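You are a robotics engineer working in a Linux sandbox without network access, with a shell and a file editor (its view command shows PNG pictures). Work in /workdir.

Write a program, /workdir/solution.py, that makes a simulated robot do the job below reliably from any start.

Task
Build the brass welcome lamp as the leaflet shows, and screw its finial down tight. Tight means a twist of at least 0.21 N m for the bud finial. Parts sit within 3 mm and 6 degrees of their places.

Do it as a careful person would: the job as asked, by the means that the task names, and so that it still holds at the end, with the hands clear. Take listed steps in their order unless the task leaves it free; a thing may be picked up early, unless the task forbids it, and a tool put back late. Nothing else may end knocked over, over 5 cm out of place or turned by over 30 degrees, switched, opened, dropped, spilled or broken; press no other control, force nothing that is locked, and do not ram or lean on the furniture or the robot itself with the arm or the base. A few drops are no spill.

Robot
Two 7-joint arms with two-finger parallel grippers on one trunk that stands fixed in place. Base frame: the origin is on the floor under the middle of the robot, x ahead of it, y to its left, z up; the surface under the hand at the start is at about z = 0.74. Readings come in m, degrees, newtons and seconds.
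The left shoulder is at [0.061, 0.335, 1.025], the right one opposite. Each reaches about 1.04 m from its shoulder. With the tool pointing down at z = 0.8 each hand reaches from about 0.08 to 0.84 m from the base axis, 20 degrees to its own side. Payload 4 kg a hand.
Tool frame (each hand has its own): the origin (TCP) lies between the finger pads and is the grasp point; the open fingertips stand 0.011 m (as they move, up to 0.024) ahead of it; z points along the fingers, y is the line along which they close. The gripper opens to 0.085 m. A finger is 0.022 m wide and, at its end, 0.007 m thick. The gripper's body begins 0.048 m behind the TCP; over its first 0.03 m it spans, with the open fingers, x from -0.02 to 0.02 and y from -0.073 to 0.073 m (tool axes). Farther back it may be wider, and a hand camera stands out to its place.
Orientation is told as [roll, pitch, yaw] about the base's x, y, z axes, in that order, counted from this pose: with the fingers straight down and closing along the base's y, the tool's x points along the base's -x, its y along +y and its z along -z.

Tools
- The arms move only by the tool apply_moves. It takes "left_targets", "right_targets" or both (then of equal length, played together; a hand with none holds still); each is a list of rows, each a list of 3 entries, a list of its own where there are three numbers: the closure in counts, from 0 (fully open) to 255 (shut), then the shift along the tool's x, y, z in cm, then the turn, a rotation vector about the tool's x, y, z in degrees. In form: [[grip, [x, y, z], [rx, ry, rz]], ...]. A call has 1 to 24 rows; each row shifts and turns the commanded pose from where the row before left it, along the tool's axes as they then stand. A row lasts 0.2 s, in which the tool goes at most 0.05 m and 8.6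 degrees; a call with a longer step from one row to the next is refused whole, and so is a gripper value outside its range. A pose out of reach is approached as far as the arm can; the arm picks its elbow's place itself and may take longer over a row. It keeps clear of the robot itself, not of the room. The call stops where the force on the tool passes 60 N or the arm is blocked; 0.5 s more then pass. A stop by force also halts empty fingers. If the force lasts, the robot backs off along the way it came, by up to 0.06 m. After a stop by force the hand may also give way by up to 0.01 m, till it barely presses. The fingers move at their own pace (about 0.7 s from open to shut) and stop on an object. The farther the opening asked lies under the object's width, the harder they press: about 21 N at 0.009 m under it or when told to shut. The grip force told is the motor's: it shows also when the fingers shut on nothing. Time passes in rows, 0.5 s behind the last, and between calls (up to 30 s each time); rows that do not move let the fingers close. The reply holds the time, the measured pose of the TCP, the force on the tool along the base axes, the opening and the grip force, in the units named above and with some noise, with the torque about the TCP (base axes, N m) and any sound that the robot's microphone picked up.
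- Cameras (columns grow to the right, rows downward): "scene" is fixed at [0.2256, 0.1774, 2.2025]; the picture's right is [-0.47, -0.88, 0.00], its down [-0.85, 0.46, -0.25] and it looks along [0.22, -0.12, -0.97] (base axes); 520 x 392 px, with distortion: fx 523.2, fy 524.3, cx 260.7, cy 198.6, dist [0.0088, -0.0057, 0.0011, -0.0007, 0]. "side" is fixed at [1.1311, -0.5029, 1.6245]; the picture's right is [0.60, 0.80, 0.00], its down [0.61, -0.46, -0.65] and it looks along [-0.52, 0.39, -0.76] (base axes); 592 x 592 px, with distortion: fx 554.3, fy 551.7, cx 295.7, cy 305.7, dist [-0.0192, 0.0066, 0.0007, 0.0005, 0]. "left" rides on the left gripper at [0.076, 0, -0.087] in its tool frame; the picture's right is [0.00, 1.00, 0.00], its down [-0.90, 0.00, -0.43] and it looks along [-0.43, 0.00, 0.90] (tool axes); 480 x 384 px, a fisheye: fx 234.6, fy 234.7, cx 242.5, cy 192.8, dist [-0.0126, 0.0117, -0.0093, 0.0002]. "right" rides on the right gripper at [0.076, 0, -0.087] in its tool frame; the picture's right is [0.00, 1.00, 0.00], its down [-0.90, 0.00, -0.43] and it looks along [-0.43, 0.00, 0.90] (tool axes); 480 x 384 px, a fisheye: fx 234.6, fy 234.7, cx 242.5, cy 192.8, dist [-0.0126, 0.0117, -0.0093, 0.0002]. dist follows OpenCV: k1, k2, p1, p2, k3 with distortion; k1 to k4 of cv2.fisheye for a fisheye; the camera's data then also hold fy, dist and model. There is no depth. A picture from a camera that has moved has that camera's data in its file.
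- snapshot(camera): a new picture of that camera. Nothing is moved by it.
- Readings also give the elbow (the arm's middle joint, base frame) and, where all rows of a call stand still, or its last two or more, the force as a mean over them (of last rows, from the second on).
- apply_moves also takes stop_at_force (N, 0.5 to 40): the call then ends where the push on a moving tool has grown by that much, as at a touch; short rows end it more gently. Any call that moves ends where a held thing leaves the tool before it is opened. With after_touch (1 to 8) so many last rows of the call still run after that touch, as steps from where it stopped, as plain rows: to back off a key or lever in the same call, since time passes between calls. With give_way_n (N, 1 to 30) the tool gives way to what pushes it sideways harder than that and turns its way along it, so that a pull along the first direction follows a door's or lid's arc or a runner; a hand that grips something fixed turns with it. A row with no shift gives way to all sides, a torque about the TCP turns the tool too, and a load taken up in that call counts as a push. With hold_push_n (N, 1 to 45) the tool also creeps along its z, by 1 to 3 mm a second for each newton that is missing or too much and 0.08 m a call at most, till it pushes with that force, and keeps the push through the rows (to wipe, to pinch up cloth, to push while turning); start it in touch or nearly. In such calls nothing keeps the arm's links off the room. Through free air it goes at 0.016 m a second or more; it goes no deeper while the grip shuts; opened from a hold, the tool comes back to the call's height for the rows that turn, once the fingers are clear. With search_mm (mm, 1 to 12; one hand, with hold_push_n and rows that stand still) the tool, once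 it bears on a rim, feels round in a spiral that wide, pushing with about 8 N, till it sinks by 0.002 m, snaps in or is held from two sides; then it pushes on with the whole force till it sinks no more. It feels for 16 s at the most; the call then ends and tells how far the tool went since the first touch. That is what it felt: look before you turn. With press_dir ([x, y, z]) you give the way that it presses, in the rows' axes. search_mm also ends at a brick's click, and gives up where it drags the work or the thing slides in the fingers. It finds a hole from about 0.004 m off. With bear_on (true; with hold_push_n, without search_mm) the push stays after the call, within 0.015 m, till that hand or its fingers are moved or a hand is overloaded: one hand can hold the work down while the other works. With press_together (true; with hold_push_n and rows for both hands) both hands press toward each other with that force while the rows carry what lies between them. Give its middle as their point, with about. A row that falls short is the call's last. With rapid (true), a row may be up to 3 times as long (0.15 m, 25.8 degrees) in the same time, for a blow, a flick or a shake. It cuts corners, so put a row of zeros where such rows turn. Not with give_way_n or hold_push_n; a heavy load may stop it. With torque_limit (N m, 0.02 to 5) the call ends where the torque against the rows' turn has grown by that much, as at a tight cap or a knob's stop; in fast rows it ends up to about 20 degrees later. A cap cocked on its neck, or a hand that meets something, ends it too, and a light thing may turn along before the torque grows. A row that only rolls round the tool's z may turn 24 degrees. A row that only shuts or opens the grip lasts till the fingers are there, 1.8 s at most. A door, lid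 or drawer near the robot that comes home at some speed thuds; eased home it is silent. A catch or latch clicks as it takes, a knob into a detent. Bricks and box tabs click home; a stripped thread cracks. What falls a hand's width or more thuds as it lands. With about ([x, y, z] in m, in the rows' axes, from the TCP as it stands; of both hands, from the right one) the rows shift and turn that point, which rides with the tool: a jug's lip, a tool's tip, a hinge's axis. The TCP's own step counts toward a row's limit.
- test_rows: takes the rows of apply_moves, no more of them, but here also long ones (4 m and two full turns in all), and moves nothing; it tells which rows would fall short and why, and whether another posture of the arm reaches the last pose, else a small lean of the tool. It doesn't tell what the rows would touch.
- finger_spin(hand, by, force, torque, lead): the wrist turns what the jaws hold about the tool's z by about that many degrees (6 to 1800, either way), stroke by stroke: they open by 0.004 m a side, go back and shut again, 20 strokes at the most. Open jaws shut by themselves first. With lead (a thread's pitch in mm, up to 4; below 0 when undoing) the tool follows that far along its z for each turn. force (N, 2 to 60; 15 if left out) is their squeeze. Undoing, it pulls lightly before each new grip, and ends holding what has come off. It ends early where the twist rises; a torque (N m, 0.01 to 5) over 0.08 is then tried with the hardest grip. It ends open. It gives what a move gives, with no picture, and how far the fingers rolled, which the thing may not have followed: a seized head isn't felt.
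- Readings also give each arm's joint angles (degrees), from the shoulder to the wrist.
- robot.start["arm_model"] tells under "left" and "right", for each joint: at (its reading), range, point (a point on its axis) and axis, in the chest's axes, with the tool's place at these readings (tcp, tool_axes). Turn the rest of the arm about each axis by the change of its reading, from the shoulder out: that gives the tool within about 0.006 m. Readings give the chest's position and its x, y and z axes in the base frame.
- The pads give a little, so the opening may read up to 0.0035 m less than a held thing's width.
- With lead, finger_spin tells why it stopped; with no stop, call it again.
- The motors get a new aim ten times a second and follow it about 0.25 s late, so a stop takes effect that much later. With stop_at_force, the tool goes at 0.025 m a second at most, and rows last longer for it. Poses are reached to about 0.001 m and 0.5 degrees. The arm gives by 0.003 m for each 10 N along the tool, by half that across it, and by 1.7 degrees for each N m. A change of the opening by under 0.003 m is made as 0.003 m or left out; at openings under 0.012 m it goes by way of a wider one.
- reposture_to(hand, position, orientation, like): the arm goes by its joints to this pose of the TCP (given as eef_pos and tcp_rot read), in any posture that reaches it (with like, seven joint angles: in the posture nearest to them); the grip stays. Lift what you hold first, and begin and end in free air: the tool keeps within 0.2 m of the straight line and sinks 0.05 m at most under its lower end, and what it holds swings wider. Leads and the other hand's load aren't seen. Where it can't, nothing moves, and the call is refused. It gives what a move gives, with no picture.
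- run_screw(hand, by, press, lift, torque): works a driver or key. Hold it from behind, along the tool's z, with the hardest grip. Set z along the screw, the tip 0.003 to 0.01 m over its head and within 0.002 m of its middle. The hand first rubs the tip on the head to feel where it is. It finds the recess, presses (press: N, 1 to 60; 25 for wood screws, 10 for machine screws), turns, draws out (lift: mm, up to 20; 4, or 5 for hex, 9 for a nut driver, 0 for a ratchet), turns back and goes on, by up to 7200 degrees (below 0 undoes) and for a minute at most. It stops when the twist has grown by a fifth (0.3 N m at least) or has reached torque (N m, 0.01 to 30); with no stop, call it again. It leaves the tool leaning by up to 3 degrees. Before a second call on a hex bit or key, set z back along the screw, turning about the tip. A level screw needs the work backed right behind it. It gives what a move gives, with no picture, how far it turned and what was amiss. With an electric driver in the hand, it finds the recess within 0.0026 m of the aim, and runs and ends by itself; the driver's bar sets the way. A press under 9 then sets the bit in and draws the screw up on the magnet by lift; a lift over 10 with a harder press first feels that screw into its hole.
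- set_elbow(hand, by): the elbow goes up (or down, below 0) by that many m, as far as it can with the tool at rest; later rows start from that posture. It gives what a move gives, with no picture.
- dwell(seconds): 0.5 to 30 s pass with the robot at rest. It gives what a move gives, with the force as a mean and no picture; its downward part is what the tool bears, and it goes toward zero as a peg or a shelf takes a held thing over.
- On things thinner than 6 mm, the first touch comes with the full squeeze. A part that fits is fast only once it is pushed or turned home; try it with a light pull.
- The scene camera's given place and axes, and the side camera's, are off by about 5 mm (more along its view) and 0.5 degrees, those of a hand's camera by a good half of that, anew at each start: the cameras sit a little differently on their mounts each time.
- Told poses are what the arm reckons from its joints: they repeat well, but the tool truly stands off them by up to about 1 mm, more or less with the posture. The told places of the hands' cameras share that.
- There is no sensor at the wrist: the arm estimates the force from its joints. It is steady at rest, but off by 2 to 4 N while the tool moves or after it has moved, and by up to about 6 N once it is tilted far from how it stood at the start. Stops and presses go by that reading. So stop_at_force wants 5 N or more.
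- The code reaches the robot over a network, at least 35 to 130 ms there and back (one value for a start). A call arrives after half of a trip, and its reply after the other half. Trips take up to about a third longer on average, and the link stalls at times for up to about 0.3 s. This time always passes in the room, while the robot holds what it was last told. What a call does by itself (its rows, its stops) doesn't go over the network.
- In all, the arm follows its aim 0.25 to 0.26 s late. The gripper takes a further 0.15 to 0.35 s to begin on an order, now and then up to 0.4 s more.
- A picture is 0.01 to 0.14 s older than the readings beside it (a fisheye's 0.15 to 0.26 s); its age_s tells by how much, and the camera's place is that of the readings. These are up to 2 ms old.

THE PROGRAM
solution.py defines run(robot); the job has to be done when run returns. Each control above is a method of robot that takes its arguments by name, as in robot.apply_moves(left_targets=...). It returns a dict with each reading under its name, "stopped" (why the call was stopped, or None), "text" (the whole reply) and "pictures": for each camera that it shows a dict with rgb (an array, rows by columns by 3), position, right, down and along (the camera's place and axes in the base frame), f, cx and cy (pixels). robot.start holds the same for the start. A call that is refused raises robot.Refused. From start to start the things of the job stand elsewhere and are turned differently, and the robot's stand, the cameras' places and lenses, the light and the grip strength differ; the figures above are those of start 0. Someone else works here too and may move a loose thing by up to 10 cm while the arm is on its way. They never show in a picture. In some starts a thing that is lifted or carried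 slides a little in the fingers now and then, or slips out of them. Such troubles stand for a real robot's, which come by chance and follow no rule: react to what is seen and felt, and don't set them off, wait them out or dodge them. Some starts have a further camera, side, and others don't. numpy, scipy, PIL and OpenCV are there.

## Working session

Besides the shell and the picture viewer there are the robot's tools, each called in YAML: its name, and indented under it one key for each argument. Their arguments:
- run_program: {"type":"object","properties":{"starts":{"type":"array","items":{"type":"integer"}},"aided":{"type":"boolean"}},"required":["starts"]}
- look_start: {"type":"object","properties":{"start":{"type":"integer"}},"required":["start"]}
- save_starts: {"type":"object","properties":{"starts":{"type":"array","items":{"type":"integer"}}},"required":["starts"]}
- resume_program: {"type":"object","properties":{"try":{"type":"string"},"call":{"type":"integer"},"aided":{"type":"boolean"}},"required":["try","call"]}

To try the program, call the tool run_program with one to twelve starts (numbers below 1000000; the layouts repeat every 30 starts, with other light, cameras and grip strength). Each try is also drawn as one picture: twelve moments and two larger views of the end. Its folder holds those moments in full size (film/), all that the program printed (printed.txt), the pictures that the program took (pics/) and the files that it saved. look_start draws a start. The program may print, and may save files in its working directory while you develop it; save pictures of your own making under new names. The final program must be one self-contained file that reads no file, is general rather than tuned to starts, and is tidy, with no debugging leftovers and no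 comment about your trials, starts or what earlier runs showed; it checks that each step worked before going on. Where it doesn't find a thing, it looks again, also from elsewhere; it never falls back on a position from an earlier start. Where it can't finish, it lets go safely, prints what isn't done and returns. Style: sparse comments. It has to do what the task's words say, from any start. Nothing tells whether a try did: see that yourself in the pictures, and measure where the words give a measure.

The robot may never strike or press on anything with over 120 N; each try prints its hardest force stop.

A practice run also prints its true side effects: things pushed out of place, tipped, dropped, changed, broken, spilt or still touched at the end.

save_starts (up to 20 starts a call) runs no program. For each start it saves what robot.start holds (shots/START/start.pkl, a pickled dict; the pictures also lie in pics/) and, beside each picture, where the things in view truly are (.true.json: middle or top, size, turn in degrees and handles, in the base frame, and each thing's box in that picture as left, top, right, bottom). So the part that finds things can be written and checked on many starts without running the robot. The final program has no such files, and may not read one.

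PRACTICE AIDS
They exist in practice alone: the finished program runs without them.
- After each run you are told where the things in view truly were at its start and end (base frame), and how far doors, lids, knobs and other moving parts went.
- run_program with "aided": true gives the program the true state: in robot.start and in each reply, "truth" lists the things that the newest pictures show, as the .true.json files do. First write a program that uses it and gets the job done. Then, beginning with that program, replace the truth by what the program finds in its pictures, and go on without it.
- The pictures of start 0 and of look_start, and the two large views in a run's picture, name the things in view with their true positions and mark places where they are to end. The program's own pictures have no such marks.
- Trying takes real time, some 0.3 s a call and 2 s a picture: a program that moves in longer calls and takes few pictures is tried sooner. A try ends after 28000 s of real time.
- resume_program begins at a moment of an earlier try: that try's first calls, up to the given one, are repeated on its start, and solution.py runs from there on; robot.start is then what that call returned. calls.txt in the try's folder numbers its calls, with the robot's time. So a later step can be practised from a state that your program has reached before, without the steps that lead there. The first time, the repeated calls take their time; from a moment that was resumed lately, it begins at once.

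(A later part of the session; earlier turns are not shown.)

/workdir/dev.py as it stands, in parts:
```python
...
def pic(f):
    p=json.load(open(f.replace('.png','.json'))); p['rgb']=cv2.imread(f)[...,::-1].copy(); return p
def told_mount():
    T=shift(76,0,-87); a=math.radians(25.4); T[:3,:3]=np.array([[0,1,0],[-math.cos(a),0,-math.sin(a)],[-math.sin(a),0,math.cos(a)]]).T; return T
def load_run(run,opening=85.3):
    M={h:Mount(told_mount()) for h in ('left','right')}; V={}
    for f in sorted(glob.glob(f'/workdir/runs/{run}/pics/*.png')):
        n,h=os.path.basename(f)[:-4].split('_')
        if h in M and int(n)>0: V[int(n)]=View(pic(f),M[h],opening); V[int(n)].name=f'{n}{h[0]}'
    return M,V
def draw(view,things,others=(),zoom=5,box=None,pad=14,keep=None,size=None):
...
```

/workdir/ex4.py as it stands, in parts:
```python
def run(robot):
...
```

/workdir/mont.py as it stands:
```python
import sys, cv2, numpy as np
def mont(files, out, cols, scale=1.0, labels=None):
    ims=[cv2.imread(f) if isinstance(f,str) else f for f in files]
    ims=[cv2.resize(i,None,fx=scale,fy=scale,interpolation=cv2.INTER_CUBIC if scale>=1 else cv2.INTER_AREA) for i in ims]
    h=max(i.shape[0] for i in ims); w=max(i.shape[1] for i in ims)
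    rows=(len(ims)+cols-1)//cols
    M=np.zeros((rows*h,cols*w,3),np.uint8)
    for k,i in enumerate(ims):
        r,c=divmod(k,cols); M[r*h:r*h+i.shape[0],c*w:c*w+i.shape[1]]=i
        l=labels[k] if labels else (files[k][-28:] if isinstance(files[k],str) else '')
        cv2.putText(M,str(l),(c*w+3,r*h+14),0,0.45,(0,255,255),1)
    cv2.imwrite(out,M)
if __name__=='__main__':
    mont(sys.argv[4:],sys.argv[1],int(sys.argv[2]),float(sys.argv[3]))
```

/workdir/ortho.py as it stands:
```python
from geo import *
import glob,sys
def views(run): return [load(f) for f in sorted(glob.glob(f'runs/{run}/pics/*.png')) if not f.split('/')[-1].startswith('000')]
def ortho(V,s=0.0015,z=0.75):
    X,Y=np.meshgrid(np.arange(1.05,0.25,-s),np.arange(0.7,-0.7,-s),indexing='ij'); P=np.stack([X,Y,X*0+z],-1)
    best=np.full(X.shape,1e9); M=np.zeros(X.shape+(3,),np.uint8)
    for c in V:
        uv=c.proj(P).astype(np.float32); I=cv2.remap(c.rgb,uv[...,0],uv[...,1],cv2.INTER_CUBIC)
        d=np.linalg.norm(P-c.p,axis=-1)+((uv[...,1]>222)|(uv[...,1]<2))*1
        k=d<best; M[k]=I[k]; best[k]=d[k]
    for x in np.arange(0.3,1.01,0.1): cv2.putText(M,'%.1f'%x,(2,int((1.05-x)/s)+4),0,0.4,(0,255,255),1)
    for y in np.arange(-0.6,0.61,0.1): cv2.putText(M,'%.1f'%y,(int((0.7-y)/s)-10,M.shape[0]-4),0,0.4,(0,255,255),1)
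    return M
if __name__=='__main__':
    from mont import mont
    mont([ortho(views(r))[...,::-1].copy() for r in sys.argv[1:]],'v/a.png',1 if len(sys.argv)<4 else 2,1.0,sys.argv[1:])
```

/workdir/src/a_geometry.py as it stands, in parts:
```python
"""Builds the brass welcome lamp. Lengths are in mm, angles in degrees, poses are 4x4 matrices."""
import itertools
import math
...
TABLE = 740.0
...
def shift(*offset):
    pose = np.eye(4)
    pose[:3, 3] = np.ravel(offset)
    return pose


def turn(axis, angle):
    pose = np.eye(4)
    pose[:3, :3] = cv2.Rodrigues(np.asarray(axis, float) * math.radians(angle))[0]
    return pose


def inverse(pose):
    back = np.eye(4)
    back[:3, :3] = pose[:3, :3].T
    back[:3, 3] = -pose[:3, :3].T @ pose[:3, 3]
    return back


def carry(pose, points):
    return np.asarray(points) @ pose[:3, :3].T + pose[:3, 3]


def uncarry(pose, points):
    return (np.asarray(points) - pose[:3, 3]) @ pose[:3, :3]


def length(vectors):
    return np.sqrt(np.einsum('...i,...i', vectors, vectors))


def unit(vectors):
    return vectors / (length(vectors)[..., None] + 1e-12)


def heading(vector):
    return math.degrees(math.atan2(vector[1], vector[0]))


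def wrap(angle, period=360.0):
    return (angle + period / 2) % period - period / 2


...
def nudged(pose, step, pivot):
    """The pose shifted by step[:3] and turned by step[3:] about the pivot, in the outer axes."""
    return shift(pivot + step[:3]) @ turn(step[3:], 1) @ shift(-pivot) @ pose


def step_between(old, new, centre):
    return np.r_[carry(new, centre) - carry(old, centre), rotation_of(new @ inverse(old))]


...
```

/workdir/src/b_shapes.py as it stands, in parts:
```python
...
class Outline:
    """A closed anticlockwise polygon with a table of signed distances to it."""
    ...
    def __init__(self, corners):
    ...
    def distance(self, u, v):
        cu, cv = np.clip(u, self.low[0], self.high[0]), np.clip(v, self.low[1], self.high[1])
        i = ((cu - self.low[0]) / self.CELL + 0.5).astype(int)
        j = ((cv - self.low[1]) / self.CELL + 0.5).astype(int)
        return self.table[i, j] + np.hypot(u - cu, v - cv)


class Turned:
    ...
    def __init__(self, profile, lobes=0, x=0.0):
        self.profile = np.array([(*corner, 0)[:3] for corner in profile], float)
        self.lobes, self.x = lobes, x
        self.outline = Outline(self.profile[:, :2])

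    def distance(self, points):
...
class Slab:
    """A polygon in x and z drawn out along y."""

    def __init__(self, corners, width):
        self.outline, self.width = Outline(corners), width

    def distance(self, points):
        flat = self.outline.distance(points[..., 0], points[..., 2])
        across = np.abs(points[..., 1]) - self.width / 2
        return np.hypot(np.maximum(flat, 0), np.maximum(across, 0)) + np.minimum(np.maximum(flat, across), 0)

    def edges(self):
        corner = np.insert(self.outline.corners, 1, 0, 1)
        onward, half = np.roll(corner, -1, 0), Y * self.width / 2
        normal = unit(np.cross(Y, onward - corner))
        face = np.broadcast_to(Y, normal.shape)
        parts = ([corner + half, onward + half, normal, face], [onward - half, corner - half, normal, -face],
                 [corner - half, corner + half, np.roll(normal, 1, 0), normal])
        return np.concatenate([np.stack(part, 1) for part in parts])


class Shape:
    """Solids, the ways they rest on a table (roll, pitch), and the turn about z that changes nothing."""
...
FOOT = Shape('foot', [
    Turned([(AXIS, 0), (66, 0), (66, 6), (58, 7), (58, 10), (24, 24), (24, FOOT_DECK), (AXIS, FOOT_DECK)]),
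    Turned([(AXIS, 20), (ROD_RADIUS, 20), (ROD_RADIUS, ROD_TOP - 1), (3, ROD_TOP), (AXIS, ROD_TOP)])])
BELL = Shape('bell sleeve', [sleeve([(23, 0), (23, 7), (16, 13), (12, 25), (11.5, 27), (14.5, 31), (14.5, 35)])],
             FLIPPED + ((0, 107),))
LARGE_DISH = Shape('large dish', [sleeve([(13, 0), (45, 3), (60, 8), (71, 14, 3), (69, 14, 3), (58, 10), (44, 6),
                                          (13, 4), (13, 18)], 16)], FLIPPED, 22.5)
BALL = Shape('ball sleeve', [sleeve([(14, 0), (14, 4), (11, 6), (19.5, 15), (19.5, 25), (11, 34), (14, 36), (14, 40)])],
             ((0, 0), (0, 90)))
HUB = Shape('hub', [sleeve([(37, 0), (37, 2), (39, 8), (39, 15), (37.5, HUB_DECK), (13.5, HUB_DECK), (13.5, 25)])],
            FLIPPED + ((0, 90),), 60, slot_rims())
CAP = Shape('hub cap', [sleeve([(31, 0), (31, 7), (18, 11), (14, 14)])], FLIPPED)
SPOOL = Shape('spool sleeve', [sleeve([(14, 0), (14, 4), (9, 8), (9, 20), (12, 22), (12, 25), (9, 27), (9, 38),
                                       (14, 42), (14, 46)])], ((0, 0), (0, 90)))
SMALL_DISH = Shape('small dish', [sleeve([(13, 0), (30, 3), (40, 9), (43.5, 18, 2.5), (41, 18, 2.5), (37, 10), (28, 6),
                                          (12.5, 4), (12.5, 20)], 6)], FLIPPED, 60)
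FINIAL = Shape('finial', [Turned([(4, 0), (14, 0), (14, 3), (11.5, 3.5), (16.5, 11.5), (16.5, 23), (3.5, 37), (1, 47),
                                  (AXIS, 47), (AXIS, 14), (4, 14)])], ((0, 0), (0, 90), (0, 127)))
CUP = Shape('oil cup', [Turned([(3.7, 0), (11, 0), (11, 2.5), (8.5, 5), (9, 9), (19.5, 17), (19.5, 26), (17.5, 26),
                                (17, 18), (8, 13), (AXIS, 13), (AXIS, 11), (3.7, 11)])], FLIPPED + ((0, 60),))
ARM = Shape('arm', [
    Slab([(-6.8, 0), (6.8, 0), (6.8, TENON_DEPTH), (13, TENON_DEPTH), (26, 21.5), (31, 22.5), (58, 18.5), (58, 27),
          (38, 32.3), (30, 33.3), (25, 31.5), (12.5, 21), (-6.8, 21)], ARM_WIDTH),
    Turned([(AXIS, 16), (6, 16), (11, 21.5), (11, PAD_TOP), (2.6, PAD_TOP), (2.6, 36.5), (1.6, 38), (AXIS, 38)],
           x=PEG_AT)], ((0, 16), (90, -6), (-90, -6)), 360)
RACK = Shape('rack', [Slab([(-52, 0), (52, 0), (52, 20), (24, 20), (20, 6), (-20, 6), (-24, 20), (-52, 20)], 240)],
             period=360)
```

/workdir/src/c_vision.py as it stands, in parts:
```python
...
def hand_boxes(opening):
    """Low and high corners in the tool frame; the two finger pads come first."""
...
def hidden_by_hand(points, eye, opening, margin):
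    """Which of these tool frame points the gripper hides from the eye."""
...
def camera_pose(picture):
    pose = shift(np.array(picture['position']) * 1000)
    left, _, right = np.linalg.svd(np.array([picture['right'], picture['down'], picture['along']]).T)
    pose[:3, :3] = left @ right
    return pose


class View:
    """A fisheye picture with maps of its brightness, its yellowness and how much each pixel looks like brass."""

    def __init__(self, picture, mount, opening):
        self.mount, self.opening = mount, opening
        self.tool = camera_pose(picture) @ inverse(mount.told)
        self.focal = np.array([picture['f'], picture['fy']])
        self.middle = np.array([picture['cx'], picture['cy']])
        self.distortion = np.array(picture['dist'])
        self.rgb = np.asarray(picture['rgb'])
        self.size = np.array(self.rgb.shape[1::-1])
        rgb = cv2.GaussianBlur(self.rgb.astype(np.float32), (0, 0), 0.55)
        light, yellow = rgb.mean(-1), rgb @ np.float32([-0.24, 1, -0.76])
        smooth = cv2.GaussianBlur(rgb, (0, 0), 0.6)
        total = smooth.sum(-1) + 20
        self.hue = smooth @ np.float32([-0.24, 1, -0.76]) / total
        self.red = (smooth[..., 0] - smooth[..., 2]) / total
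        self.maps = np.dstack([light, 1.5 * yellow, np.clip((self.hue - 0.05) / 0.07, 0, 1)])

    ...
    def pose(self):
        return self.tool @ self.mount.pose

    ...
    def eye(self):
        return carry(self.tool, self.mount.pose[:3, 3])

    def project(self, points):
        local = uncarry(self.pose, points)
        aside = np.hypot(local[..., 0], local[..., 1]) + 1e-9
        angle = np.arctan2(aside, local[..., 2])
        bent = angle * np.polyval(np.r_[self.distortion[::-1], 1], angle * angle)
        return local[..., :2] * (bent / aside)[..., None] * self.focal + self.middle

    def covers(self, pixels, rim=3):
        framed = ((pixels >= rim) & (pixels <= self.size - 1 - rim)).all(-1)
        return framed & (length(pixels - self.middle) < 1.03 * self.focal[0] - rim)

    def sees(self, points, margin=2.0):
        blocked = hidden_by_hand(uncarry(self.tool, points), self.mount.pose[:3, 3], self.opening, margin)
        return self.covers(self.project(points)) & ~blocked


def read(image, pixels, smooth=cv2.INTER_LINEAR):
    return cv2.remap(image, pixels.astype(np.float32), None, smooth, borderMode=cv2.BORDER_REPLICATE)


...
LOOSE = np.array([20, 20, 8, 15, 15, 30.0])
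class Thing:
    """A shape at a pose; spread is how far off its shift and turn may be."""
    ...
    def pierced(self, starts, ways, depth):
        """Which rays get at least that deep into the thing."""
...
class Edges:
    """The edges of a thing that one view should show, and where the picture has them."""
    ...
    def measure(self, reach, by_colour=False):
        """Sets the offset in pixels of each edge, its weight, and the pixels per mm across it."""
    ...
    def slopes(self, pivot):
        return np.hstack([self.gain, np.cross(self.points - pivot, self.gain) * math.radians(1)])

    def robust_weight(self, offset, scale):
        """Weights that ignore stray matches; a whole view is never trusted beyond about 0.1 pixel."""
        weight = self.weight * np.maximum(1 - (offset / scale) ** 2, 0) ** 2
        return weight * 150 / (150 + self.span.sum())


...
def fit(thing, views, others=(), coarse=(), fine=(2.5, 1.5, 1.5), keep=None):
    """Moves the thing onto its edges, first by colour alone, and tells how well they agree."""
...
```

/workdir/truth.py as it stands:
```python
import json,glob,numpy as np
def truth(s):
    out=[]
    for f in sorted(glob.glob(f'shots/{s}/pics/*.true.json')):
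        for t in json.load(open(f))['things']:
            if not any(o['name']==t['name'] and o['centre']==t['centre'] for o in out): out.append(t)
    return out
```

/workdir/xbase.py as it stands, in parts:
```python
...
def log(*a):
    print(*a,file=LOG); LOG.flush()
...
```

```bash
cd /workdir; cat > devfit.py <<'E'
from dev import *
import re
def use_tcp(run,V):
    P=np.array([np.array(re.search(r'p \[(.*?)\]',l).group(1).split(),float)*1000 for l in open(f'runs/{run}/log.txt') if ' p [' in l])
    for v in V.values():
        k=length(P-v.tool[:3,3]).argmin(); v.tool[:3,3]=P[k]
def place(shape,x,y,yaw=0,rest=0,z=0,spread=RESTING): return Thing(shape,shift(x,y,TABLE+z)@turn(Z,yaw)@shape.rests[rest],spread)
def bundle(things,views,reaches,by_colour=False,near=1e9,view_sigma=None,quiet=False):
    mounts=list({id(v.mount):v.mount for v in views}.values()); nt=len(things); nm=len(mounts)
    n=6*(nt+nm)+(3*len(views) if view_sigma else 0); priors=[t.pose for t in things]
    for v in views:
        if not hasattr(v,'tool0'): v.tool0=v.tool.copy()
    for reach in reaches:
        E=[(i,k,Edges(t,v,things,not by_colour)) for i,t in enumerate(things) for k,v in enumerate(views) if length(t.centre-v.eye)<near]
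        rows=[]
        for i,k,e in E:
            e.measure(reach,by_colour); v=e.view; m=nt+[id(a) for a in mounts].index(id(v.mount)); R=v.tool[:3,:3]
            s=e.slopes(v.eye); J=[e.slopes(e.thing.centre),-s[:,:3]@R,-s[:,3:]@R]; idx=np.r_[6*i:6*i+6,6*m:6*m+6]
            if view_sigma: J.append(-e.gain); idx=np.r_[idx,6*(nt+nm)+3*k+np.arange(3)]
            rows.append((e,np.hstack(J),idx))
        sp=np.concatenate([t.spread for t in things]+[np.array([3,3,3,.4,.4,.4])]*nm+([np.full(3*len(views),view_sigma)] if view_sigma else []))
        pull=np.concatenate([step_between(t.pose,p,t.shape.centre) for t,p in zip(things,priors)]+[step_between(m.pose,m.told,np.zeros(3)) for m in mounts]+([v.tool0[:3,3]-v.tool[:3,3] for v in views] if view_sigma else []))
        x=np.zeros(n)
        for sc in np.array([2,1.3,0.9,0.7])*reach:
            A=np.diag(sp**-2.); b=pull/sp**2; ss=sw=0
            for e,J,idx in rows:
                r=e.offset-J@x[idx]; w=e.robust_weight(r,max(sc,1)); A[np.ix_(idx,idx)]+=(J.T*w)@J; b[idx]+=(J.T*w)@e.offset; ss+=w@r**2; sw+=w.sum()
            x=np.linalg.solve(A,b)
        for i,t in enumerate(things): t.pose=nudged(t.pose,x[6*i:6*i+6],t.centre)
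        for i,m in enumerate(mounts): m.pose=nudged(m.pose,x[6*(nt+i):6*(nt+i)+6],m.pose[:3,3])
        if view_sigma:
            for k,v in enumerate(views): v.tool[:3,3]+=x[6*(nt+nm)+3*k:][:3]
    if not quiet: print('rms %.3f w %.0f'%((ss/sw)**.5,sw),[step_between(m.told,m.pose,np.zeros(3)) for m in mounts])
def scene12(tcp):
    M,V=load_run('012_start2')
    if tcp: use_tcp('012_start2',V)
    R=[v for n,v in V.items() if n<50]; L=[v for n,v in V.items() if n>70]
    TR=[place(ARM,435,-462,6,1,spread=np.array([20,20,1,5,5,30])),place(ARM,565,-518,168,spread=np.array([20,20,1,3,3,30])),place(CUP,600,-437),place(ARM,383,-278,-96),place(ARM,617,-354,117)]
    TL=[place(FINIAL,440,33,-98,1,spread=np.array([20,20,1,3,3,30])),place(BALL,444,129),place(SPOOL,513,79),place(CUP,489,-53),place(BELL,516,-134),place(FOOT,653,5),place(LARGE_DISH,630,180,-90),place(CAP,385,342),place(HUB,522,312,-95)]
    return M,R,L,TR,TL
if __name__=='__main__':
  for tcp in (0,1):
    M,R,L,TR,TL=scene12(tcp)
    for T,V in ((TR,R),(TL,L)):
        t=time.time(); bundle(T,V,(10,8,5,3),True,330); bundle(T,V,(2.5,1.5,1.5),near=330); print(time.time()-t,[t.centre for t in T[:3]])
  mont([draw(v,[t],TR,size=(430,330)) for t,vs in ((TR[0],(0,3)),(TR[1],(7,9,10,11))) for v in [R[k] for k in vs]]+[draw(L[k],[TL[i]],TL,size=(430,330)) for i,k in ((0,0),(0,6),(1,0),(2,5),(3,0),(5,1))],'v/a.png',4)
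E
python3 devfit.py
```

```text
rms 0.687 w 1796 [array([ 2.22,  2.43, -0.92, -0.06, -0.27,  0.04])]
rms 0.343 w 1675 [array([ 1.53,  2.46, -0.32, -0.04, -0.16,  0.12])]
0.8839361667633057 [array([ 435.02, -464.17,  747.81]), array([ 564.27, -518.53,  751.46]), array([ 599.95, -437.79,  752.46])]
rms 0.564 w 1929 [array([ 4.47, -1.75, -7.92,  0.09, -0.06, -0.06])]
rms 0.335 w 1726 [array([ 3.16, -1.87, -5.09,  0.04, -0.01, -0.1 ])]
1.0754055976867676 [array([444.51,  25.08, 755.8 ]), array([445.7 , 130.91, 760.97]), array([512.67,  80.87, 763.57])]
rms 0.679 w 1820 [array([ 2.38,  2.51, -0.88, -0.07, -0.25,  0.06])]
rms 0.329 w 1740 [array([ 1.71,  2.47, -0.28, -0.07, -0.14,  0.14])]
1.0032284259796143 [array([ 435.25, -464.01,  747.81]), array([ 564.38, -518.47,  751.42]), array([ 600.2 , -437.71,  752.42])]
rms 0.563 w 1925 [array([ 4.62, -1.48, -8.1 ,  0.1 , -0.05,  0.06])]
rms 0.330 w 1749 [array([ 3.2 , -1.55, -5.33,  0.07,  0.03,  0.02])]
1.0735008716583252 [array([443.15,  24.52, 755.72]), array([444.74, 130.52, 760.88]), array([511.57,  80.24, 763.45])]
```

View /workdir/v/a.png

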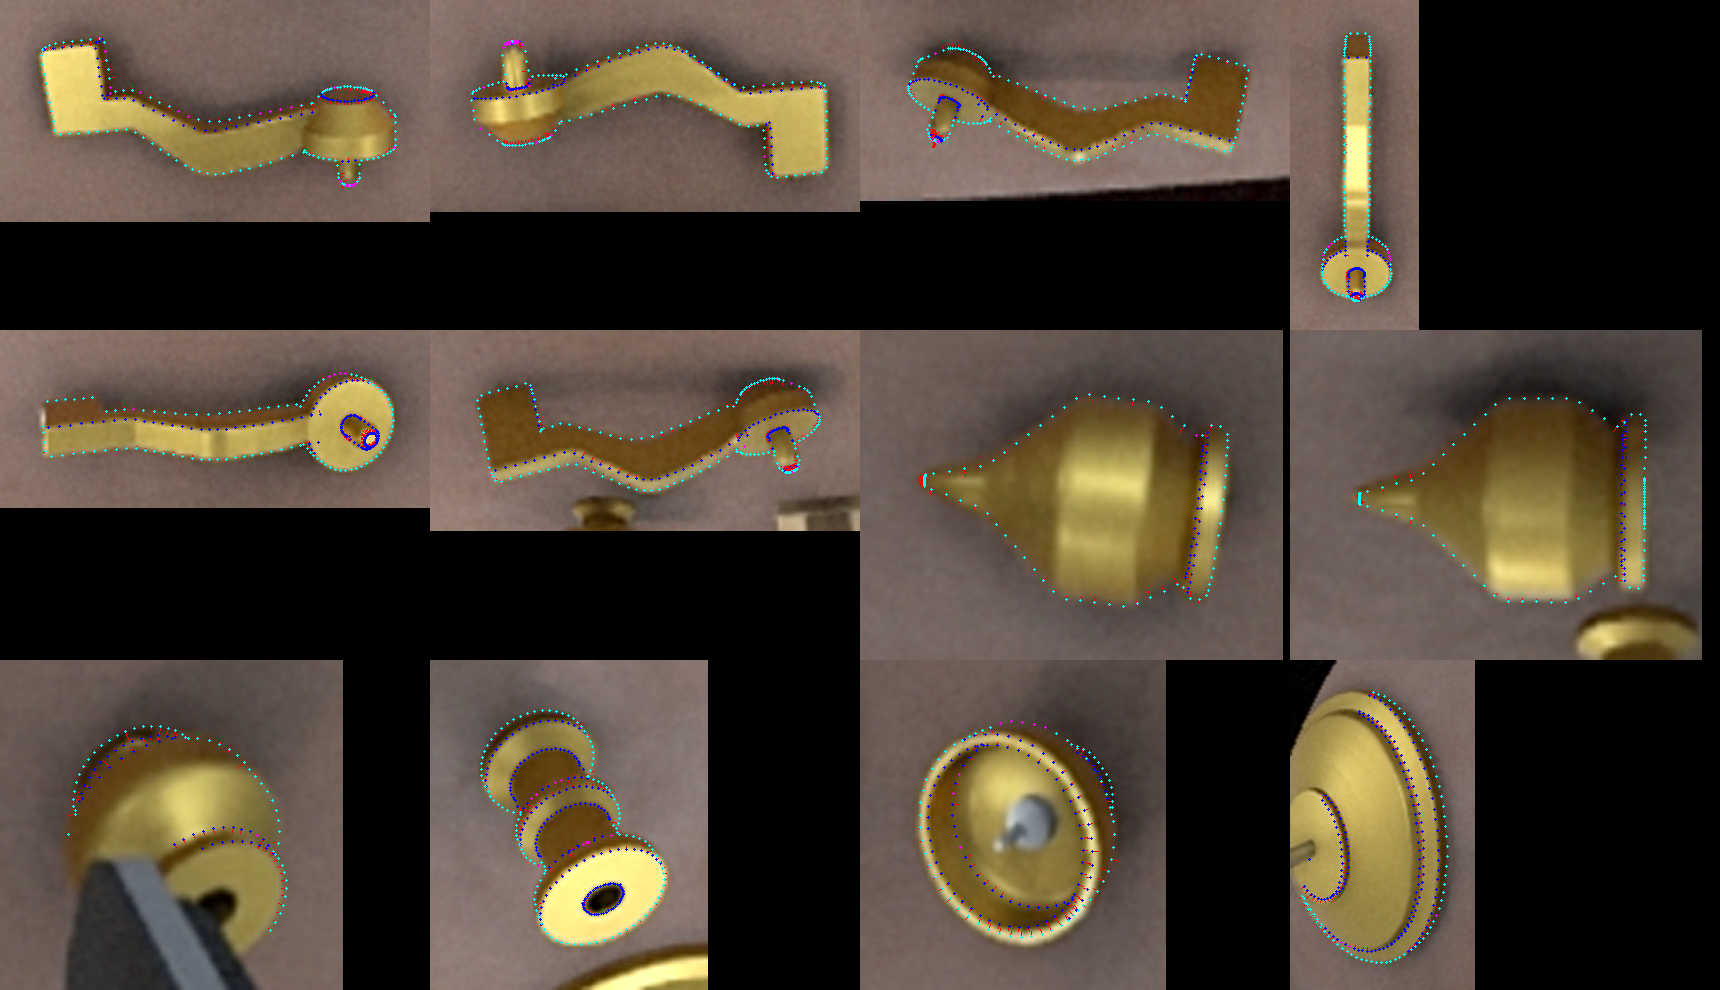

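```bash
cd /workdir; cat > t1.py <<'E'
from devfit import *
M,R,L,TR,TL=scene12(1)
bundle(TR,R,(10,8,5,3),True,330); bundle(TR,R,(2.5,1.5,1.5),near=330)
pickle.dump(M['right'].pose,open('v/m12r.pkl','wb'))
ims=[]
for n,w,box in ((52,85.3,(100,210,250,384)),(59,40,(100,210,260,384)),(66,7,(130,205,290,384))):
    v=View(pic(f'runs/012_start2/pics/{n:03d}_right.png'),M['right'],w); z=4
    im=v.rgb[box[1]:box[3],box[0]:box[2],::-1]; im=cv2.resize((255*(im/255.*1.6).clip(0,1)**0.7).astype(np.uint8),None,fx=z,fy=z,interpolation=cv2.INTER_CUBIC)
    for k,(lo,hi) in enumerate(hand_boxes(w)[:9]):
        C=np.array(list(itertools.product(*zip(lo,hi))))
        for a,b in itertools.combinations(C,2):
            if (a!=b).sum()==1:
                p=v.project(carry(v.tool,np.linspace(a,b,12))); cv2.polylines(im,[((p-box[:2]+.5)*z).astype(np.int32)],False,[(0,255,255),(0,255,0),(255,0,255),(255,128,0),(0,0,255)][k//2],1)
    ims.append(im)
mont(ims,'v/a.png',3)
E
python3 t1.py
```

```text
rms 0.679 w 1820 [array([ 2.38,  2.51, -0.88, -0.07, -0.25,  0.06])]
rms 0.329 w 1740 [array([ 1.71,  2.47, -0.28, -0.07, -0.14,  0.14])]
```

View /workdir/v/a.png

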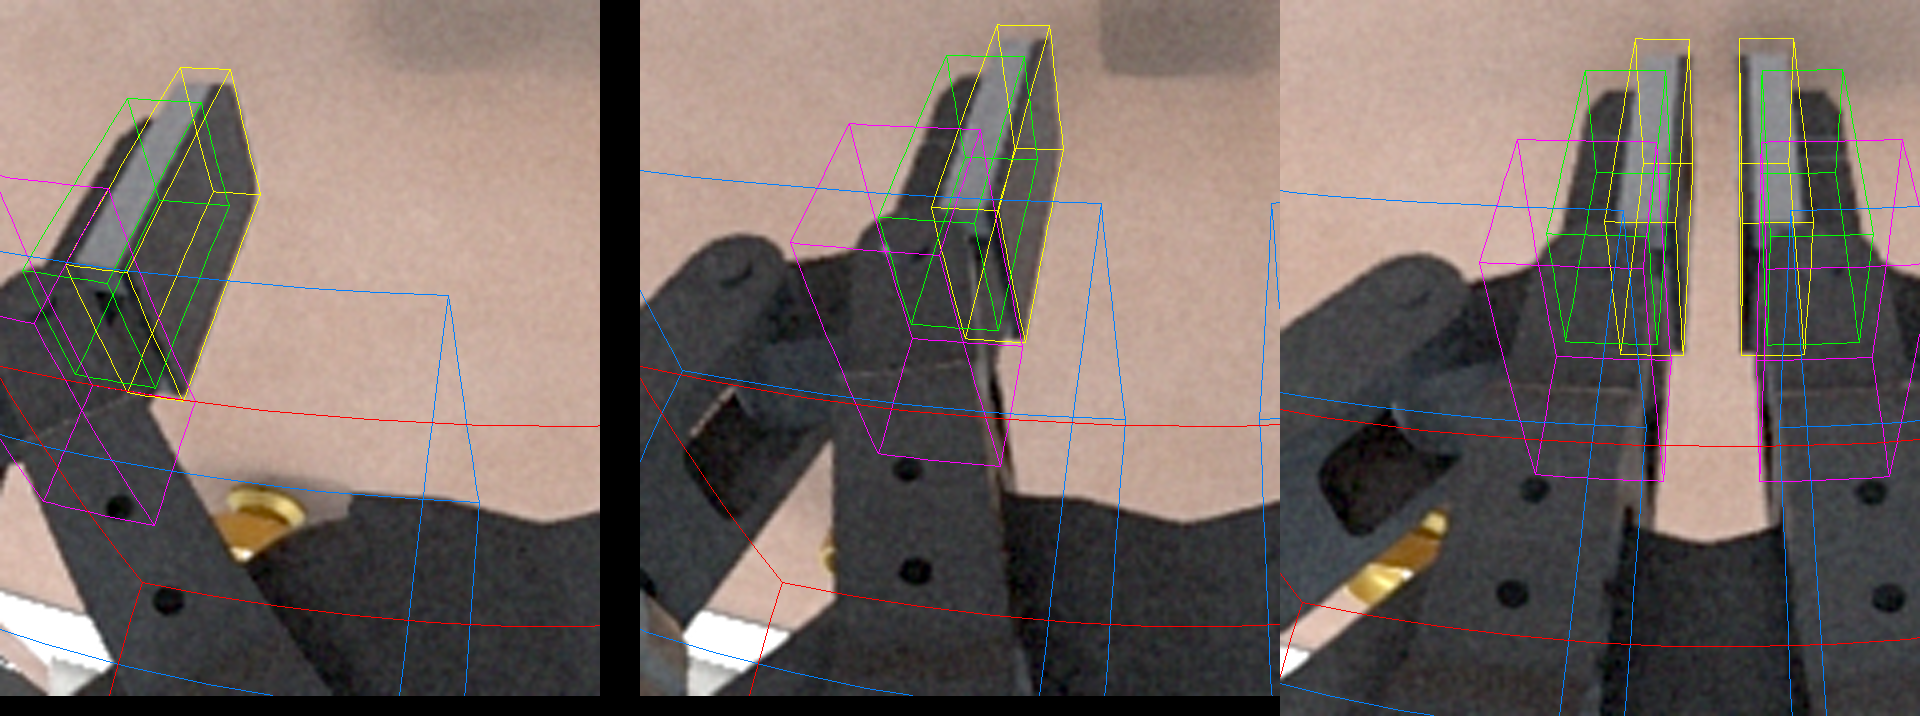

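```bash
cd /workdir; python3 - <<'E'
import re
s=open('src/b_shapes.py').read()
s=s.replace('''    def __init__(self, corners, width):
        self.outline, self.width = Outline(corners), width
''','''    def __init__(self, corners, width, y=0.0):
        self.outline, self.width, self.y = Outline(corners), width, y
''').replace("np.abs(points[..., 1]) - self.width / 2","np.abs(points[..., 1] - self.y) - self.width / 2").replace("np.insert(self.outline.corners, 1, 0, 1)","np.insert(self.outline.corners, 1, self.y, 1)")
s=s.rstrip('\n')+'''
LEAFLET = Shape('leaflet', [Slab([(0, 0), (190, 0), (165, 258), (157, 258)], 424)], period=360)
PAD = [(-11, -40), (11, -40), (11, 7), (9.8, 9.7), (7, 10.9), (-7, 10.9), (-9.8, 9.7), (-11, 7)]
PAD_BACK = [(-7.5, -40), (7.5, -40), (7.5, 2), (-7.5, 2)]
FINGERS = Shape('open fingers', [Slab(corners, width, side * y) for side in (-1, 1)
                                 for corners, width, y in ((PAD, 6.6, 45.95), (PAD_BACK, 10, 50.8))])
KIT = {FOOT: 1, BELL: 1, LARGE_DISH: 1, BALL: 1, HUB: 1, ARM: 6, CAP: 1, SPOOL: 1, SMALL_DISH: 1, FINIAL: 1, CUP: 6}

'''
open('src/b_shapes.py','w').write(s)
s=open('src/c_vision.py').read()
s=s.replace('''    def __init__(self, picture, mount, opening):
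        self.mount, self.opening = mount, opening
        self.tool = camera_pose(picture) @ inverse(mount.told)
''','''    def __init__(self, picture, mount, tool, opening):
        self.mount, self.tool, self.opening = mount, tool, opening
''').replace('''        blocked = hidden_by_hand(uncarry(self.tool, points), self.mount.pose[:3, 3], self.opening, margin)
        return self.covers(self.project(points)) & ~blocked
''','''        shown = self.covers(self.project(points))
        if self.opening is not None:
            local = uncarry(self.tool, points[shown])
            shown[shown] = ~hidden_by_hand(local, self.mount.pose[:3, 3], self.opening, margin)
        return shown
''')
open('src/c_vision.py','w').write(s)
s=open('src/a_geometry.py').read().replace('import itertools','import copy\nimport itertools'); open('src/a_geometry.py','w').write(s)
s=open('dev.py').read().replace("View(pic(f),M[h],opening)","View(pic(f),M[h],camera_pose(pic(f))@inverse(told_mount()),opening)"); open('dev.py','w').write(s)
E
cat > src/d_survey.py <<'E'

# ---------------------------------------------------------------- calibrating a hand's camera

MOUNT_SPREAD = np.array([4, 4, 4, 0.3, 0.3, 0.3])


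def finger_view(views):
    """One view in the tool frame that shows the open fingers against the mean of all backgrounds."""
    view = copy.copy(views[0])
    redness = np.mean([each.rgb[..., 0].astype(np.float32) - each.rgb[..., 2] for each in views], 0)
    view.maps = np.dstack([cv2.GaussianBlur(redness, (0, 0), 0.7) / -15] * 3)
    view.tool, view.opening = np.eye(4), None
    return view


def calibrate(views, things, reaches):
    """Adjusts the cameras' mounts and the things' poses together."""
    mounts = list(dict.fromkeys(view.mount for view in views))
    fingers = Thing(FINGERS, np.eye(4), np.full(6, 0.01))
    finger_views = [finger_view([view for view in views if view.mount is mount]) for mount in mounts]
    bodies = [*things, fingers, *mounts]
    column = {body: 6 * k + np.arange(6) for k, body in enumerate(bodies)}
    priors = [body.told if body in mounts else body.pose for body in bodies]
    spread = np.concatenate([MOUNT_SPREAD if body in mounts else body.spread for body in bodies])
    centres = [np.zeros(3) if body in mounts else body.shape.centre for body in bodies]
    for reach in reaches:
        parts = [Edges(thing, view, things) for thing in things for view in best_views(thing, views, 7)]
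        parts += [Edges(fingers, view, creases=False, keep=lambda p: p[:, 2] > -22) for view in finger_views]
        blocks = []
        for part in parts:
            part.measure(reach, part.thing is fingers)
            axes, back = part.view.tool[:3, :3], -part.slopes(part.view.eye)
            slope = np.hstack([part.slopes(part.thing.centre), back[:, :3] @ axes, back[:, 3:] @ axes])
            blocks.append((part, slope, np.r_[column[part.thing], column[part.view.mount]]))
        pull = np.concatenate([step_between(body.pose, prior, centre)
                               for body, prior, centre in zip(bodies, priors, centres)])
        step = np.zeros(len(spread))
        for scale in np.array([2.0, 1.3, 0.9, 0.7]) * reach:
            matrix, vector = np.diag(spread ** -2.0), pull / spread ** 2
            for part, slope, index in blocks:
                weight = part.robust_weight(part.offset - slope @ step[index], max(scale, 1.0))
                matrix[np.ix_(index, index)] += (slope.T * weight) @ slope
                vector[index] += (slope.T * weight) @ part.offset
            step = np.linalg.solve(matrix, vector)
        for body, centre in zip(bodies, centres):
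            body.pose = nudged(body.pose, step[column[body]], carry(body.pose, centre))


# ---------------------------------------------------------------- finding the things on the table

CELL = 3.0
GRID = np.stack(np.meshgrid(np.arange(250, 1060, CELL), np.arange(-690, 690, CELL), indexing='ij'), -1)
LEVELS = TABLE + np.arange(3, 48, 4)


def best_views(thing, views, count):
    views = [view for view in views if view.sees(thing.centre[None], 0)[0]]
    return sorted(views, key=lambda view: length(view.eye - thing.centre))[:count]


def is_table(view):
    return (view.red > 0.035) & (view.hue < 0.03)


def is_paper(view):
    return (view.red < 0.02) & (view.maps[..., 0] > 70)


def is_wood(view):
    return (view.red > 0.07) & (view.hue > 0.035) & (view.hue < 0.095)


def is_brass(view):
    return ndimage.binary_fill_holes(view.hue > 0.09)


def votes(views, columns, levels, tests, blockers=()):
    """How many views see each column, and how many of them pass each test at each level."""
    seen, passed = np.zeros(len(columns)), np.zeros((len(tests), len(columns), len(levels)))
    for view in views:
        index = np.flatnonzero(length(columns - view.eye[:2]) < 1.25 * (view.eye[2] - TABLE))
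        for level in {levels[0], levels[-1]}:
            index = index[view.sees(np.insert(columns[index], 2, level, 1), 3.0)]
        for blocker in blockers:
            points = np.insert(columns[index], 2, levels.mean(), 1)
            index = index[~blocker.pierced(points, unit(view.eye - points), -8.0)]
        points = np.stack([np.insert(columns[index], 2, level, 1) for level in levels], 1)
        u, v = np.clip(view.project(points) + 0.5, 0, view.size - 1).astype(int).transpose(2, 0, 1)
        seen[index] += 1
        for count, test in zip(passed, tests):
            count[index] += test(view)[v, u]
    return seen, passed


def largest(mask):
    labels, count = ndimage.label(mask)
    return labels == 1 + np.argmax(np.bincount(labels.ravel(), minlength=2)[1:]) if count else mask


def find_furniture(views):
    """The table's low and high corner, and the leaflet and the rack on it."""
    columns = GRID.reshape(-1, 2)
    seen, passed = votes(views, columns, TABLE + np.array([2.0, 18.0]), (is_table, is_paper, is_wood, is_brass))
    table, paper, wood, brass = (passed / np.maximum(seen, 2)[:, None]).reshape(4, *GRID.shape[:2], 2)
    top = GRID[largest(ndimage.binary_opening(table[..., 0] > 0.5, iterations=2))]
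    low, high = np.percentile(top, 0.2, 0), np.percentile(top, 99.8, 0)
    inside = ((GRID > low + 15) & (GRID < high - 15)).all(-1)
    things = []
    sheet = largest(ndimage.binary_opening(inside & (paper[..., 0] + brass[..., 0] > 0.7), iterations=2)
                    & ndimage.binary_dilation(paper[..., 0] > 0.7, iterations=3))
    if sheet.sum() * CELL ** 2 > 8000:
        points = GRID[ndimage.binary_fill_holes(sheet)]
        yaws = np.radians(np.arange(-45, 45, 0.5))
        depths = points @ np.array([np.cos(yaws), np.sin(yaws)])
        best = np.argmax((depths < np.percentile(depths, 0.2, 0) + 9).sum(0))
        pose = shift(0, 0, TABLE) @ turn(Z, math.degrees(yaws[best]))
        local = points @ pose[:2, :2]
        front = np.percentile(local[:, 0], 0.2)
        ends = np.percentile(local[local[:, 0] < front + 12, 1], (1, 99))
        things.append(Thing(LEAFLET, pose @ shift(front - 3, ends.mean(), 0)))
    board = largest(ndimage.binary_opening(inside & (wood[..., 1] + brass[..., 1] > 0.7)
                                           & ndimage.binary_closing(wood[..., 1] > 0.5, iterations=5), iterations=2))
    if board.sum() * CELL ** 2 > 8000:
        centre, (first, second), yaw = cv2.minAreaRect(GRID[board].astype(np.float32))
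        racks = [Thing(RACK, shift(*centre, TABLE) @ turn(Z, yaw + 90 * (first > second) + half)) for half in (0, 180)]
        things.append(max(racks, key=lambda rack: fit(rack, best_views(rack, views, 6), fine=(4, 2.5, 1.5))))
    return low, high, things


def footprint(shape, rest, yaw):
    cells = np.round(carry(turn(Z, yaw) @ rest, shape.skin[shape.skin[:, 2] < 50])[:, :2] / CELL).astype(int)
    half = np.abs(cells).max() + 1
    image = np.zeros((2 * half + 1,) * 2, bool)
    image[cells[:, 0] + half, cells[:, 1] + half] = True
    return ndimage.binary_fill_holes(image).astype(np.float32)


def footprints(shape, number, cache={}):
    if (shape, number) not in cache:
        upright = abs(shape.rests[number][2, 2]) > 0.99 and shape is not ARM
        yaws = np.arange(0, shape.period or 1, shape.period / 4 or 1) if upright else np.arange(0, 360, 12)
        cache[shape, number] = [(yaw, footprint(shape, shape.rests[number], yaw)) for yaw in yaws]
    return cache[shape, number]


def guesses(blob, origin, shapes):
    """Shapes and resting poses whose footprints are much like this blob or a good part of it."""
    found, area = [], blob.sum()
    padded = np.pad(blob, 28).astype(np.float32)
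    for shape in shapes:
        for number, rest in enumerate(shape.rests):
            tries = []
            for yaw, image in footprints(shape, number):
                if area > 0.45 * image.sum():
                    _, overlap, _, (j, i) = cv2.minMaxLoc(ndimage.uniform_filter(
                        cv2.matchTemplate(padded, image, cv2.TM_CCORR), 3))
                    place = origin + (np.array([i, j]) + len(image) // 2 - 28) * CELL
                    tries.append((overlap / (area + image.sum() - overlap), yaw, place))
            tries.sort(key=lambda entry: -entry[0])
            if len(tries) > 4:
                tries = tries[:1] + [entry for entry in tries if abs(wrap(entry[1] - tries[0][1])) > 100][:1]
            found += [(score, Thing(shape, shift(*place, TABLE) @ turn(Z, yaw) @ rest)) for score, yaw, place in tries]
    best = max((score for score, _ in found), default=0)
    return [thing for score, thing in sorted(found, key=lambda entry: -entry[0]) if score > 0.6 * best][:14]


def raised(thing, rack):
    """Ways in which a part could lie on or in the rack instead of flat on the table."""
    if rack is None or rack.distance(carry(thing.pose, thing.shape.skin)).min() > -1.5:
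        return [thing]
    options = []
    for pitch in (-16, 0, 14) if thing.shape is ARM else (0,):
        pose = thing.pose
        pose = nudged(pose, np.r_[0, 0, 0, unit(np.cross(Z, pose[:3, 0] + 1e-6 * X)) * pitch], thing.centre)
        points = carry(pose, thing.shape.skin)
        lift = next(up for up in np.arange(TABLE - points[:, 2].min(), 60, 1.5)
                    if rack.distance(points + up * Z).min() > -1.5)
        options.append(Thing(thing.shape, shift(lift * Z) @ pose, LOOSE))
    return options


def find_parts(views, low, high, furniture, wanted, blockers=()):
    """The loose parts that these views show; wanted tells how many of each shape there can be."""
    region = ((GRID > low - 10) & (GRID < high + 10)).all(-1)
    for thing in (*furniture, *blockers):
        if thing.shape is not RACK:
            region &= thing.distance(np.insert(GRID, 2, TABLE + 3, -1)) > 3
    seen, (brass, table) = votes(views, GRID[region], LEVELS, (is_brass, is_table), blockers)
    solid = (seen[:, None] >= 2) & (brass >= 0.7 * seen[:, None]) & (table <= 0.15 * seen[:, None])
    mask = np.zeros(GRID.shape[:2], bool)
    mask[region] = solid.any(1)
    rack = next((thing for thing in furniture if thing.shape is RACK), None)
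    ranked = []
    for _ in range(3):
        labels, _ = ndimage.label(ndimage.binary_closing(mask, np.ones((2, 2))), np.ones((3, 3)))
        for number, box in enumerate(ndimage.find_objects(labels), 1):
            blob = labels[box] == number
            if blob.sum() * CELL ** 2 < 220:
                continue
            options = [option for thing in guesses(ndimage.binary_fill_holes(blob), GRID[box][0, 0], wanted)
                       for option in raised(thing, rack)]
            near = best_views(options[0], views, 6) if options else []
            scored = [(rough_fit(thing, near, furniture), thing) for thing in options if len(near) > 1]
            scored = sorted((entry for entry in scored if entry[0] > 0.35), key=lambda entry: -entry[0])
            if scored:
                ranked.append(scored)
                blob = under(scored[0][1], GRID[box])
            mask[box] &= ~blob
    return share_out(ranked, wanted)


def rough_fit(thing, views, others):
    return fit(thing, views, [other for other in others if other.shape is RACK], coarse=(5, 3, 2), fine=())


def under(thing, columns):
    levels = np.arange(TABLE, TABLE + 60, 3.0)
    return np.min([thing.distance(np.insert(columns, 2, level, -1)) for level in levels], 0) < 7


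def share_out(ranked, wanted):
    """Gives each blob its best fitting shape, the surest first, within the numbers in the kit."""
    left, parts, taken = dict(wanted), [], set()
    for score, blob, thing in sorted(((score, blob, thing) for blob, scored in enumerate(ranked)
                                      for score, thing in scored), key=lambda entry: -entry[0]):
        clear = all(length(thing.centre - part.centre) > 12 for part in parts)
        if blob not in taken and left[thing.shape] and clear and score > 0.8 * ranked[blob][0][0]:
            taken.add(blob)
            left[thing.shape] -= 1
            thing.score = score
            parts.append(thing)
    return parts

E
cat > t2.py <<'E'
from devfit import *
from truth import truth
import ortho
def do(run,show=True):
    M,V=load_run(run); use_tcp(run,V); V=list(V.values()); t0=time.time()
    calibrate(V,[],(14,10,6,3,2,1.5)); m0=[step_between(m.told,m.pose,np.zeros(3)) for m in M.values()]
    low,high,F=find_furniture(V); t1=time.time()
    P=find_parts(V,low,high,F,KIT); t2=time.time()
    calibrate(V,P,(2.5,1.5,1.5)); m1=[step_between(m.told,m.pose,np.zeros(3)) for m in M.values()]
    print(run,len(P),'t %.1f %.1f %.1f'%(t1-t0,t2-t1,time.time()-t2),low,high,[(f.shape.name,f.pose[:2,3].round(),round(heading(f.pose[:3,0]))) for f in F])
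    print('  mount',*m0,'->',*m1)
    T=truth(int(run.split('start')[1])%30); bad=[]
    for t in T:
        p=min(P,key=lambda p:length(p.centre[:2]-np.array(t['centre'][:2])*1000)); d=p.centre-np.array(t['centre'])*1000
        if length(d)>3.0 or p.shape.name.split()[0] not in t['name']: bad.append((t['name'],t['centre'],t['tilt'],p.shape.name,d.round(1)))
    print('  bad',bad,'missing',[s.name for s in KIT if sum(p.shape is s for p in P)<KIT[s]],'low',[(p.shape.name,round(p.score,2)) for p in P if p.score<0.65],'odd',[p.shape.name for p in P if p.shape not in(ARM,FINIAL) and p.pose[2,2]<0.9])
    return M,V,F,P
if __name__=='__main__':
    for r in sys.argv[1:]: M,V,F,P=do(r)
    mont([draw(v,P+F,P+F,2,np.array([0,0,480,300])) for v in (V[2],V[5],V[10],V[13])],'v/a.png',2)
E
python3 t2.py 011_start2 011_start5
```

```text
011_start2 19 t 2.2 12.6 1.6 [ 331. -621.] [1027.  579.] [('leaflet', array([789., -98.]), -2), ('rack', array([ 491., -311.]), 0)]
  mount [ 2.98 -1.91 -2.49 -0.01  0.02 -0.06] [ 1.66  2.17 -0.35 -0.1   0.02  0.01] -> [ 3.3  -2.05 -3.1  -0.1  -0.04 -0.1 ] [ 1.98  2.04 -0.31 -0.19 -0.18  0.05]
  bad [('large drip dish', [0.63, 0.18, 0.749], 0, 'large dish', array([ 0.9, -0.2, -3.7])), ('ball sleeve', [0.444, 0.129, 0.76], 0, 'oil cup', array([ 0.5, -0.3, -7.6])), ('oil cup', [0.764, -0.268, 0.753], 0, 'finial', array([ 45.8, -73.2,   0.9])), ('lamp arm', [0.435, -0.462, 0.748], 90, 'arm', array([ 0.2, -3. , -1.1])), ('oil cup', [0.801, -0.34, 0.753], 0, 'finial', array([ 8.8, -1.2,  0.9])), ('oil cup', [0.489, -0.053, 0.753], 0, 'oil cup', array([-0.4, -0.9, -2.9]))] missing ['ball sleeve', 'oil cup'] low [('oil cup', np.float64(0.61)), ('oil cup', np.float64(0.6)), ('oil cup', np.float64(0.55)), ('oil cup', np.float64(0.54)), ('foot', np.float64(0.5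))] odd ['small dish']
011_start5 20 t 1.9 11.7 1.9 [ 280. -618.] [979. 579.] [('leaflet', array([750., -92.]), 0), ('rack', array([ 438., -310.]), 180)]
  mount [ 2.42  3.   -1.96 -0.02  0.01 -0.11] [-1.62 -4.01  4.63  0.14 -0.   -0.07] -> [ 2.55  3.22 -2.54 -0.03  0.05 -0.03] [-4.07 -2.9   8.08 -0.1  -0.01 -0.22]
  bad [('oil cup', [0.551, -0.394, 0.753], 0, 'finial', array([-7.8,  0.5,  1. ])), ('oil cup', [0.613, -0.181, 0.753], 0, 'oil cup', array([ 2.7, -1.1,  2.3]))] missing ['oil cup'] low [('hub cap', np.float64(0.63)), ('ball sleeve', np.float64(0.57)), ('oil cup', np.float64(0.55)), ('oil cup', np.float64(0.55)), ('arm', np.float64(0.53)), ('arm', np.float64(0.53)), ('bell sleeve', np.float64(0.53)), ('finial', np.float64(0.51)), ('arm', np.float64(0.51)), ('arm', np.float64(0.51)), ('arm', np.float64(0.51)), ('oil cup', np.float64(0.5)), ('oil cup', np.float64(0.49)), ('arm', np.float64(0.48)), ('oil cup', np.float64(0.44)), ('foot', np.float64(0.39))] odd ['oil cup', 'oil cup']
```

```bash
cd /workdir; cat > t3.py <<'E'
from devfit import *
import shapefit
B=shapefit.datasets()
ims=[]
for T,V,_ in B[2:]:
    for t in T:
        vs=getattr(t,'only',V)
        ims+= [draw(v,[t],getattr(t,'occ',[]),size=(300,220)) for v in vs[:3]]
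mont(ims,'v/a.png',6)
E
cat > shapefit.py <<'E'
from devfit import *
class HandOcc:
    def __init__(s,tool,w): s.tool,s.w=tool,w
    def pierced(s,starts,ways,depth):
        if not len(starts): return np.zeros(0,bool)
        b=hand_boxes(s.w)[:4]; o=uncarry(s.tool,starts)[:,None]; r=1/((ways@s.tool[:3,:3])[:,None]+1e-9)
        a,c=(b[:,0]-.5-o)*r,(b[:,1]+.5-o)*r; e,l=np.minimum(a,c).max(-1),np.maximum(a,c).min(-1)
        return ((e<l)&(l>0)).any(1)
def datasets():
    out=[]
    M,R,L,TR,TL=scene12(1)
    for T,V in ((TR,R),(TL,L)):
        bundle(T,V,(10,8,5,3),True,330,quiet=True); bundle(T,V,(2.5,1.5),near=330,quiet=True); out.append((T,V,330))
    M,V=load_run('007_start0'); T=[]; W=[]
    calibrate([V[n] for n in V if V[n].name[-1]=='r' and n<30] or [V[42]],[],()) 
    for sh,ns,h,w in ((BELL,(42,46,49),46,28.8),(BALL,(81,84,87),39,38.7),(HUB,(117,121,124),43,26.7),(CAP,(153,156,159),20,62),(SPOOL,(188,191,194),55,27.5),(SMALL_DISH,(222,225,228),37,24.8),(LARGE_DISH,(255,258,262),33,26)):
        best=None
        for yaw in np.arange(0,sh.period or 1,sh.period/6 or 1):
            t=Thing(sh,shift(470,80,1030-h)@turn(Z,yaw),np.array([20,20,20,1,1,30])); t.only=[V[n] for n in ns]; t.occ=[HandOcc(shift(470,80,1030)@turn(Z,90)@turn(Y,180),w)]
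            sc=fit(t,t.only,t.occ,coarse=(14,10,8,5,3,3))
            if best is None or sc>best[0]: best=(sc,t)
        T.append(best[1]); W+=best[1].only
    out.append((T,W,400))
    M,V=load_run('008_start4'); T=[]; W=[]
    for sh,ns,h,w in ((CUP,[n for n in V if 110<=n<=133 and V[n].name[-1]=='r'],37,37.1),):
        t=Thing(sh,shift(450,0,1100-h),np.array([20,20,20,1,1,30])); t.only=[V[n] for n in ns]; t.occ=[]
        fit(t,t.only,t.occ,coarse=(14,10,8,5,3,3)); T.append(t); W+=t.only
    out.append((T,W,400))
    return out
E
python3 t3.py
```

```text
(no output)
```

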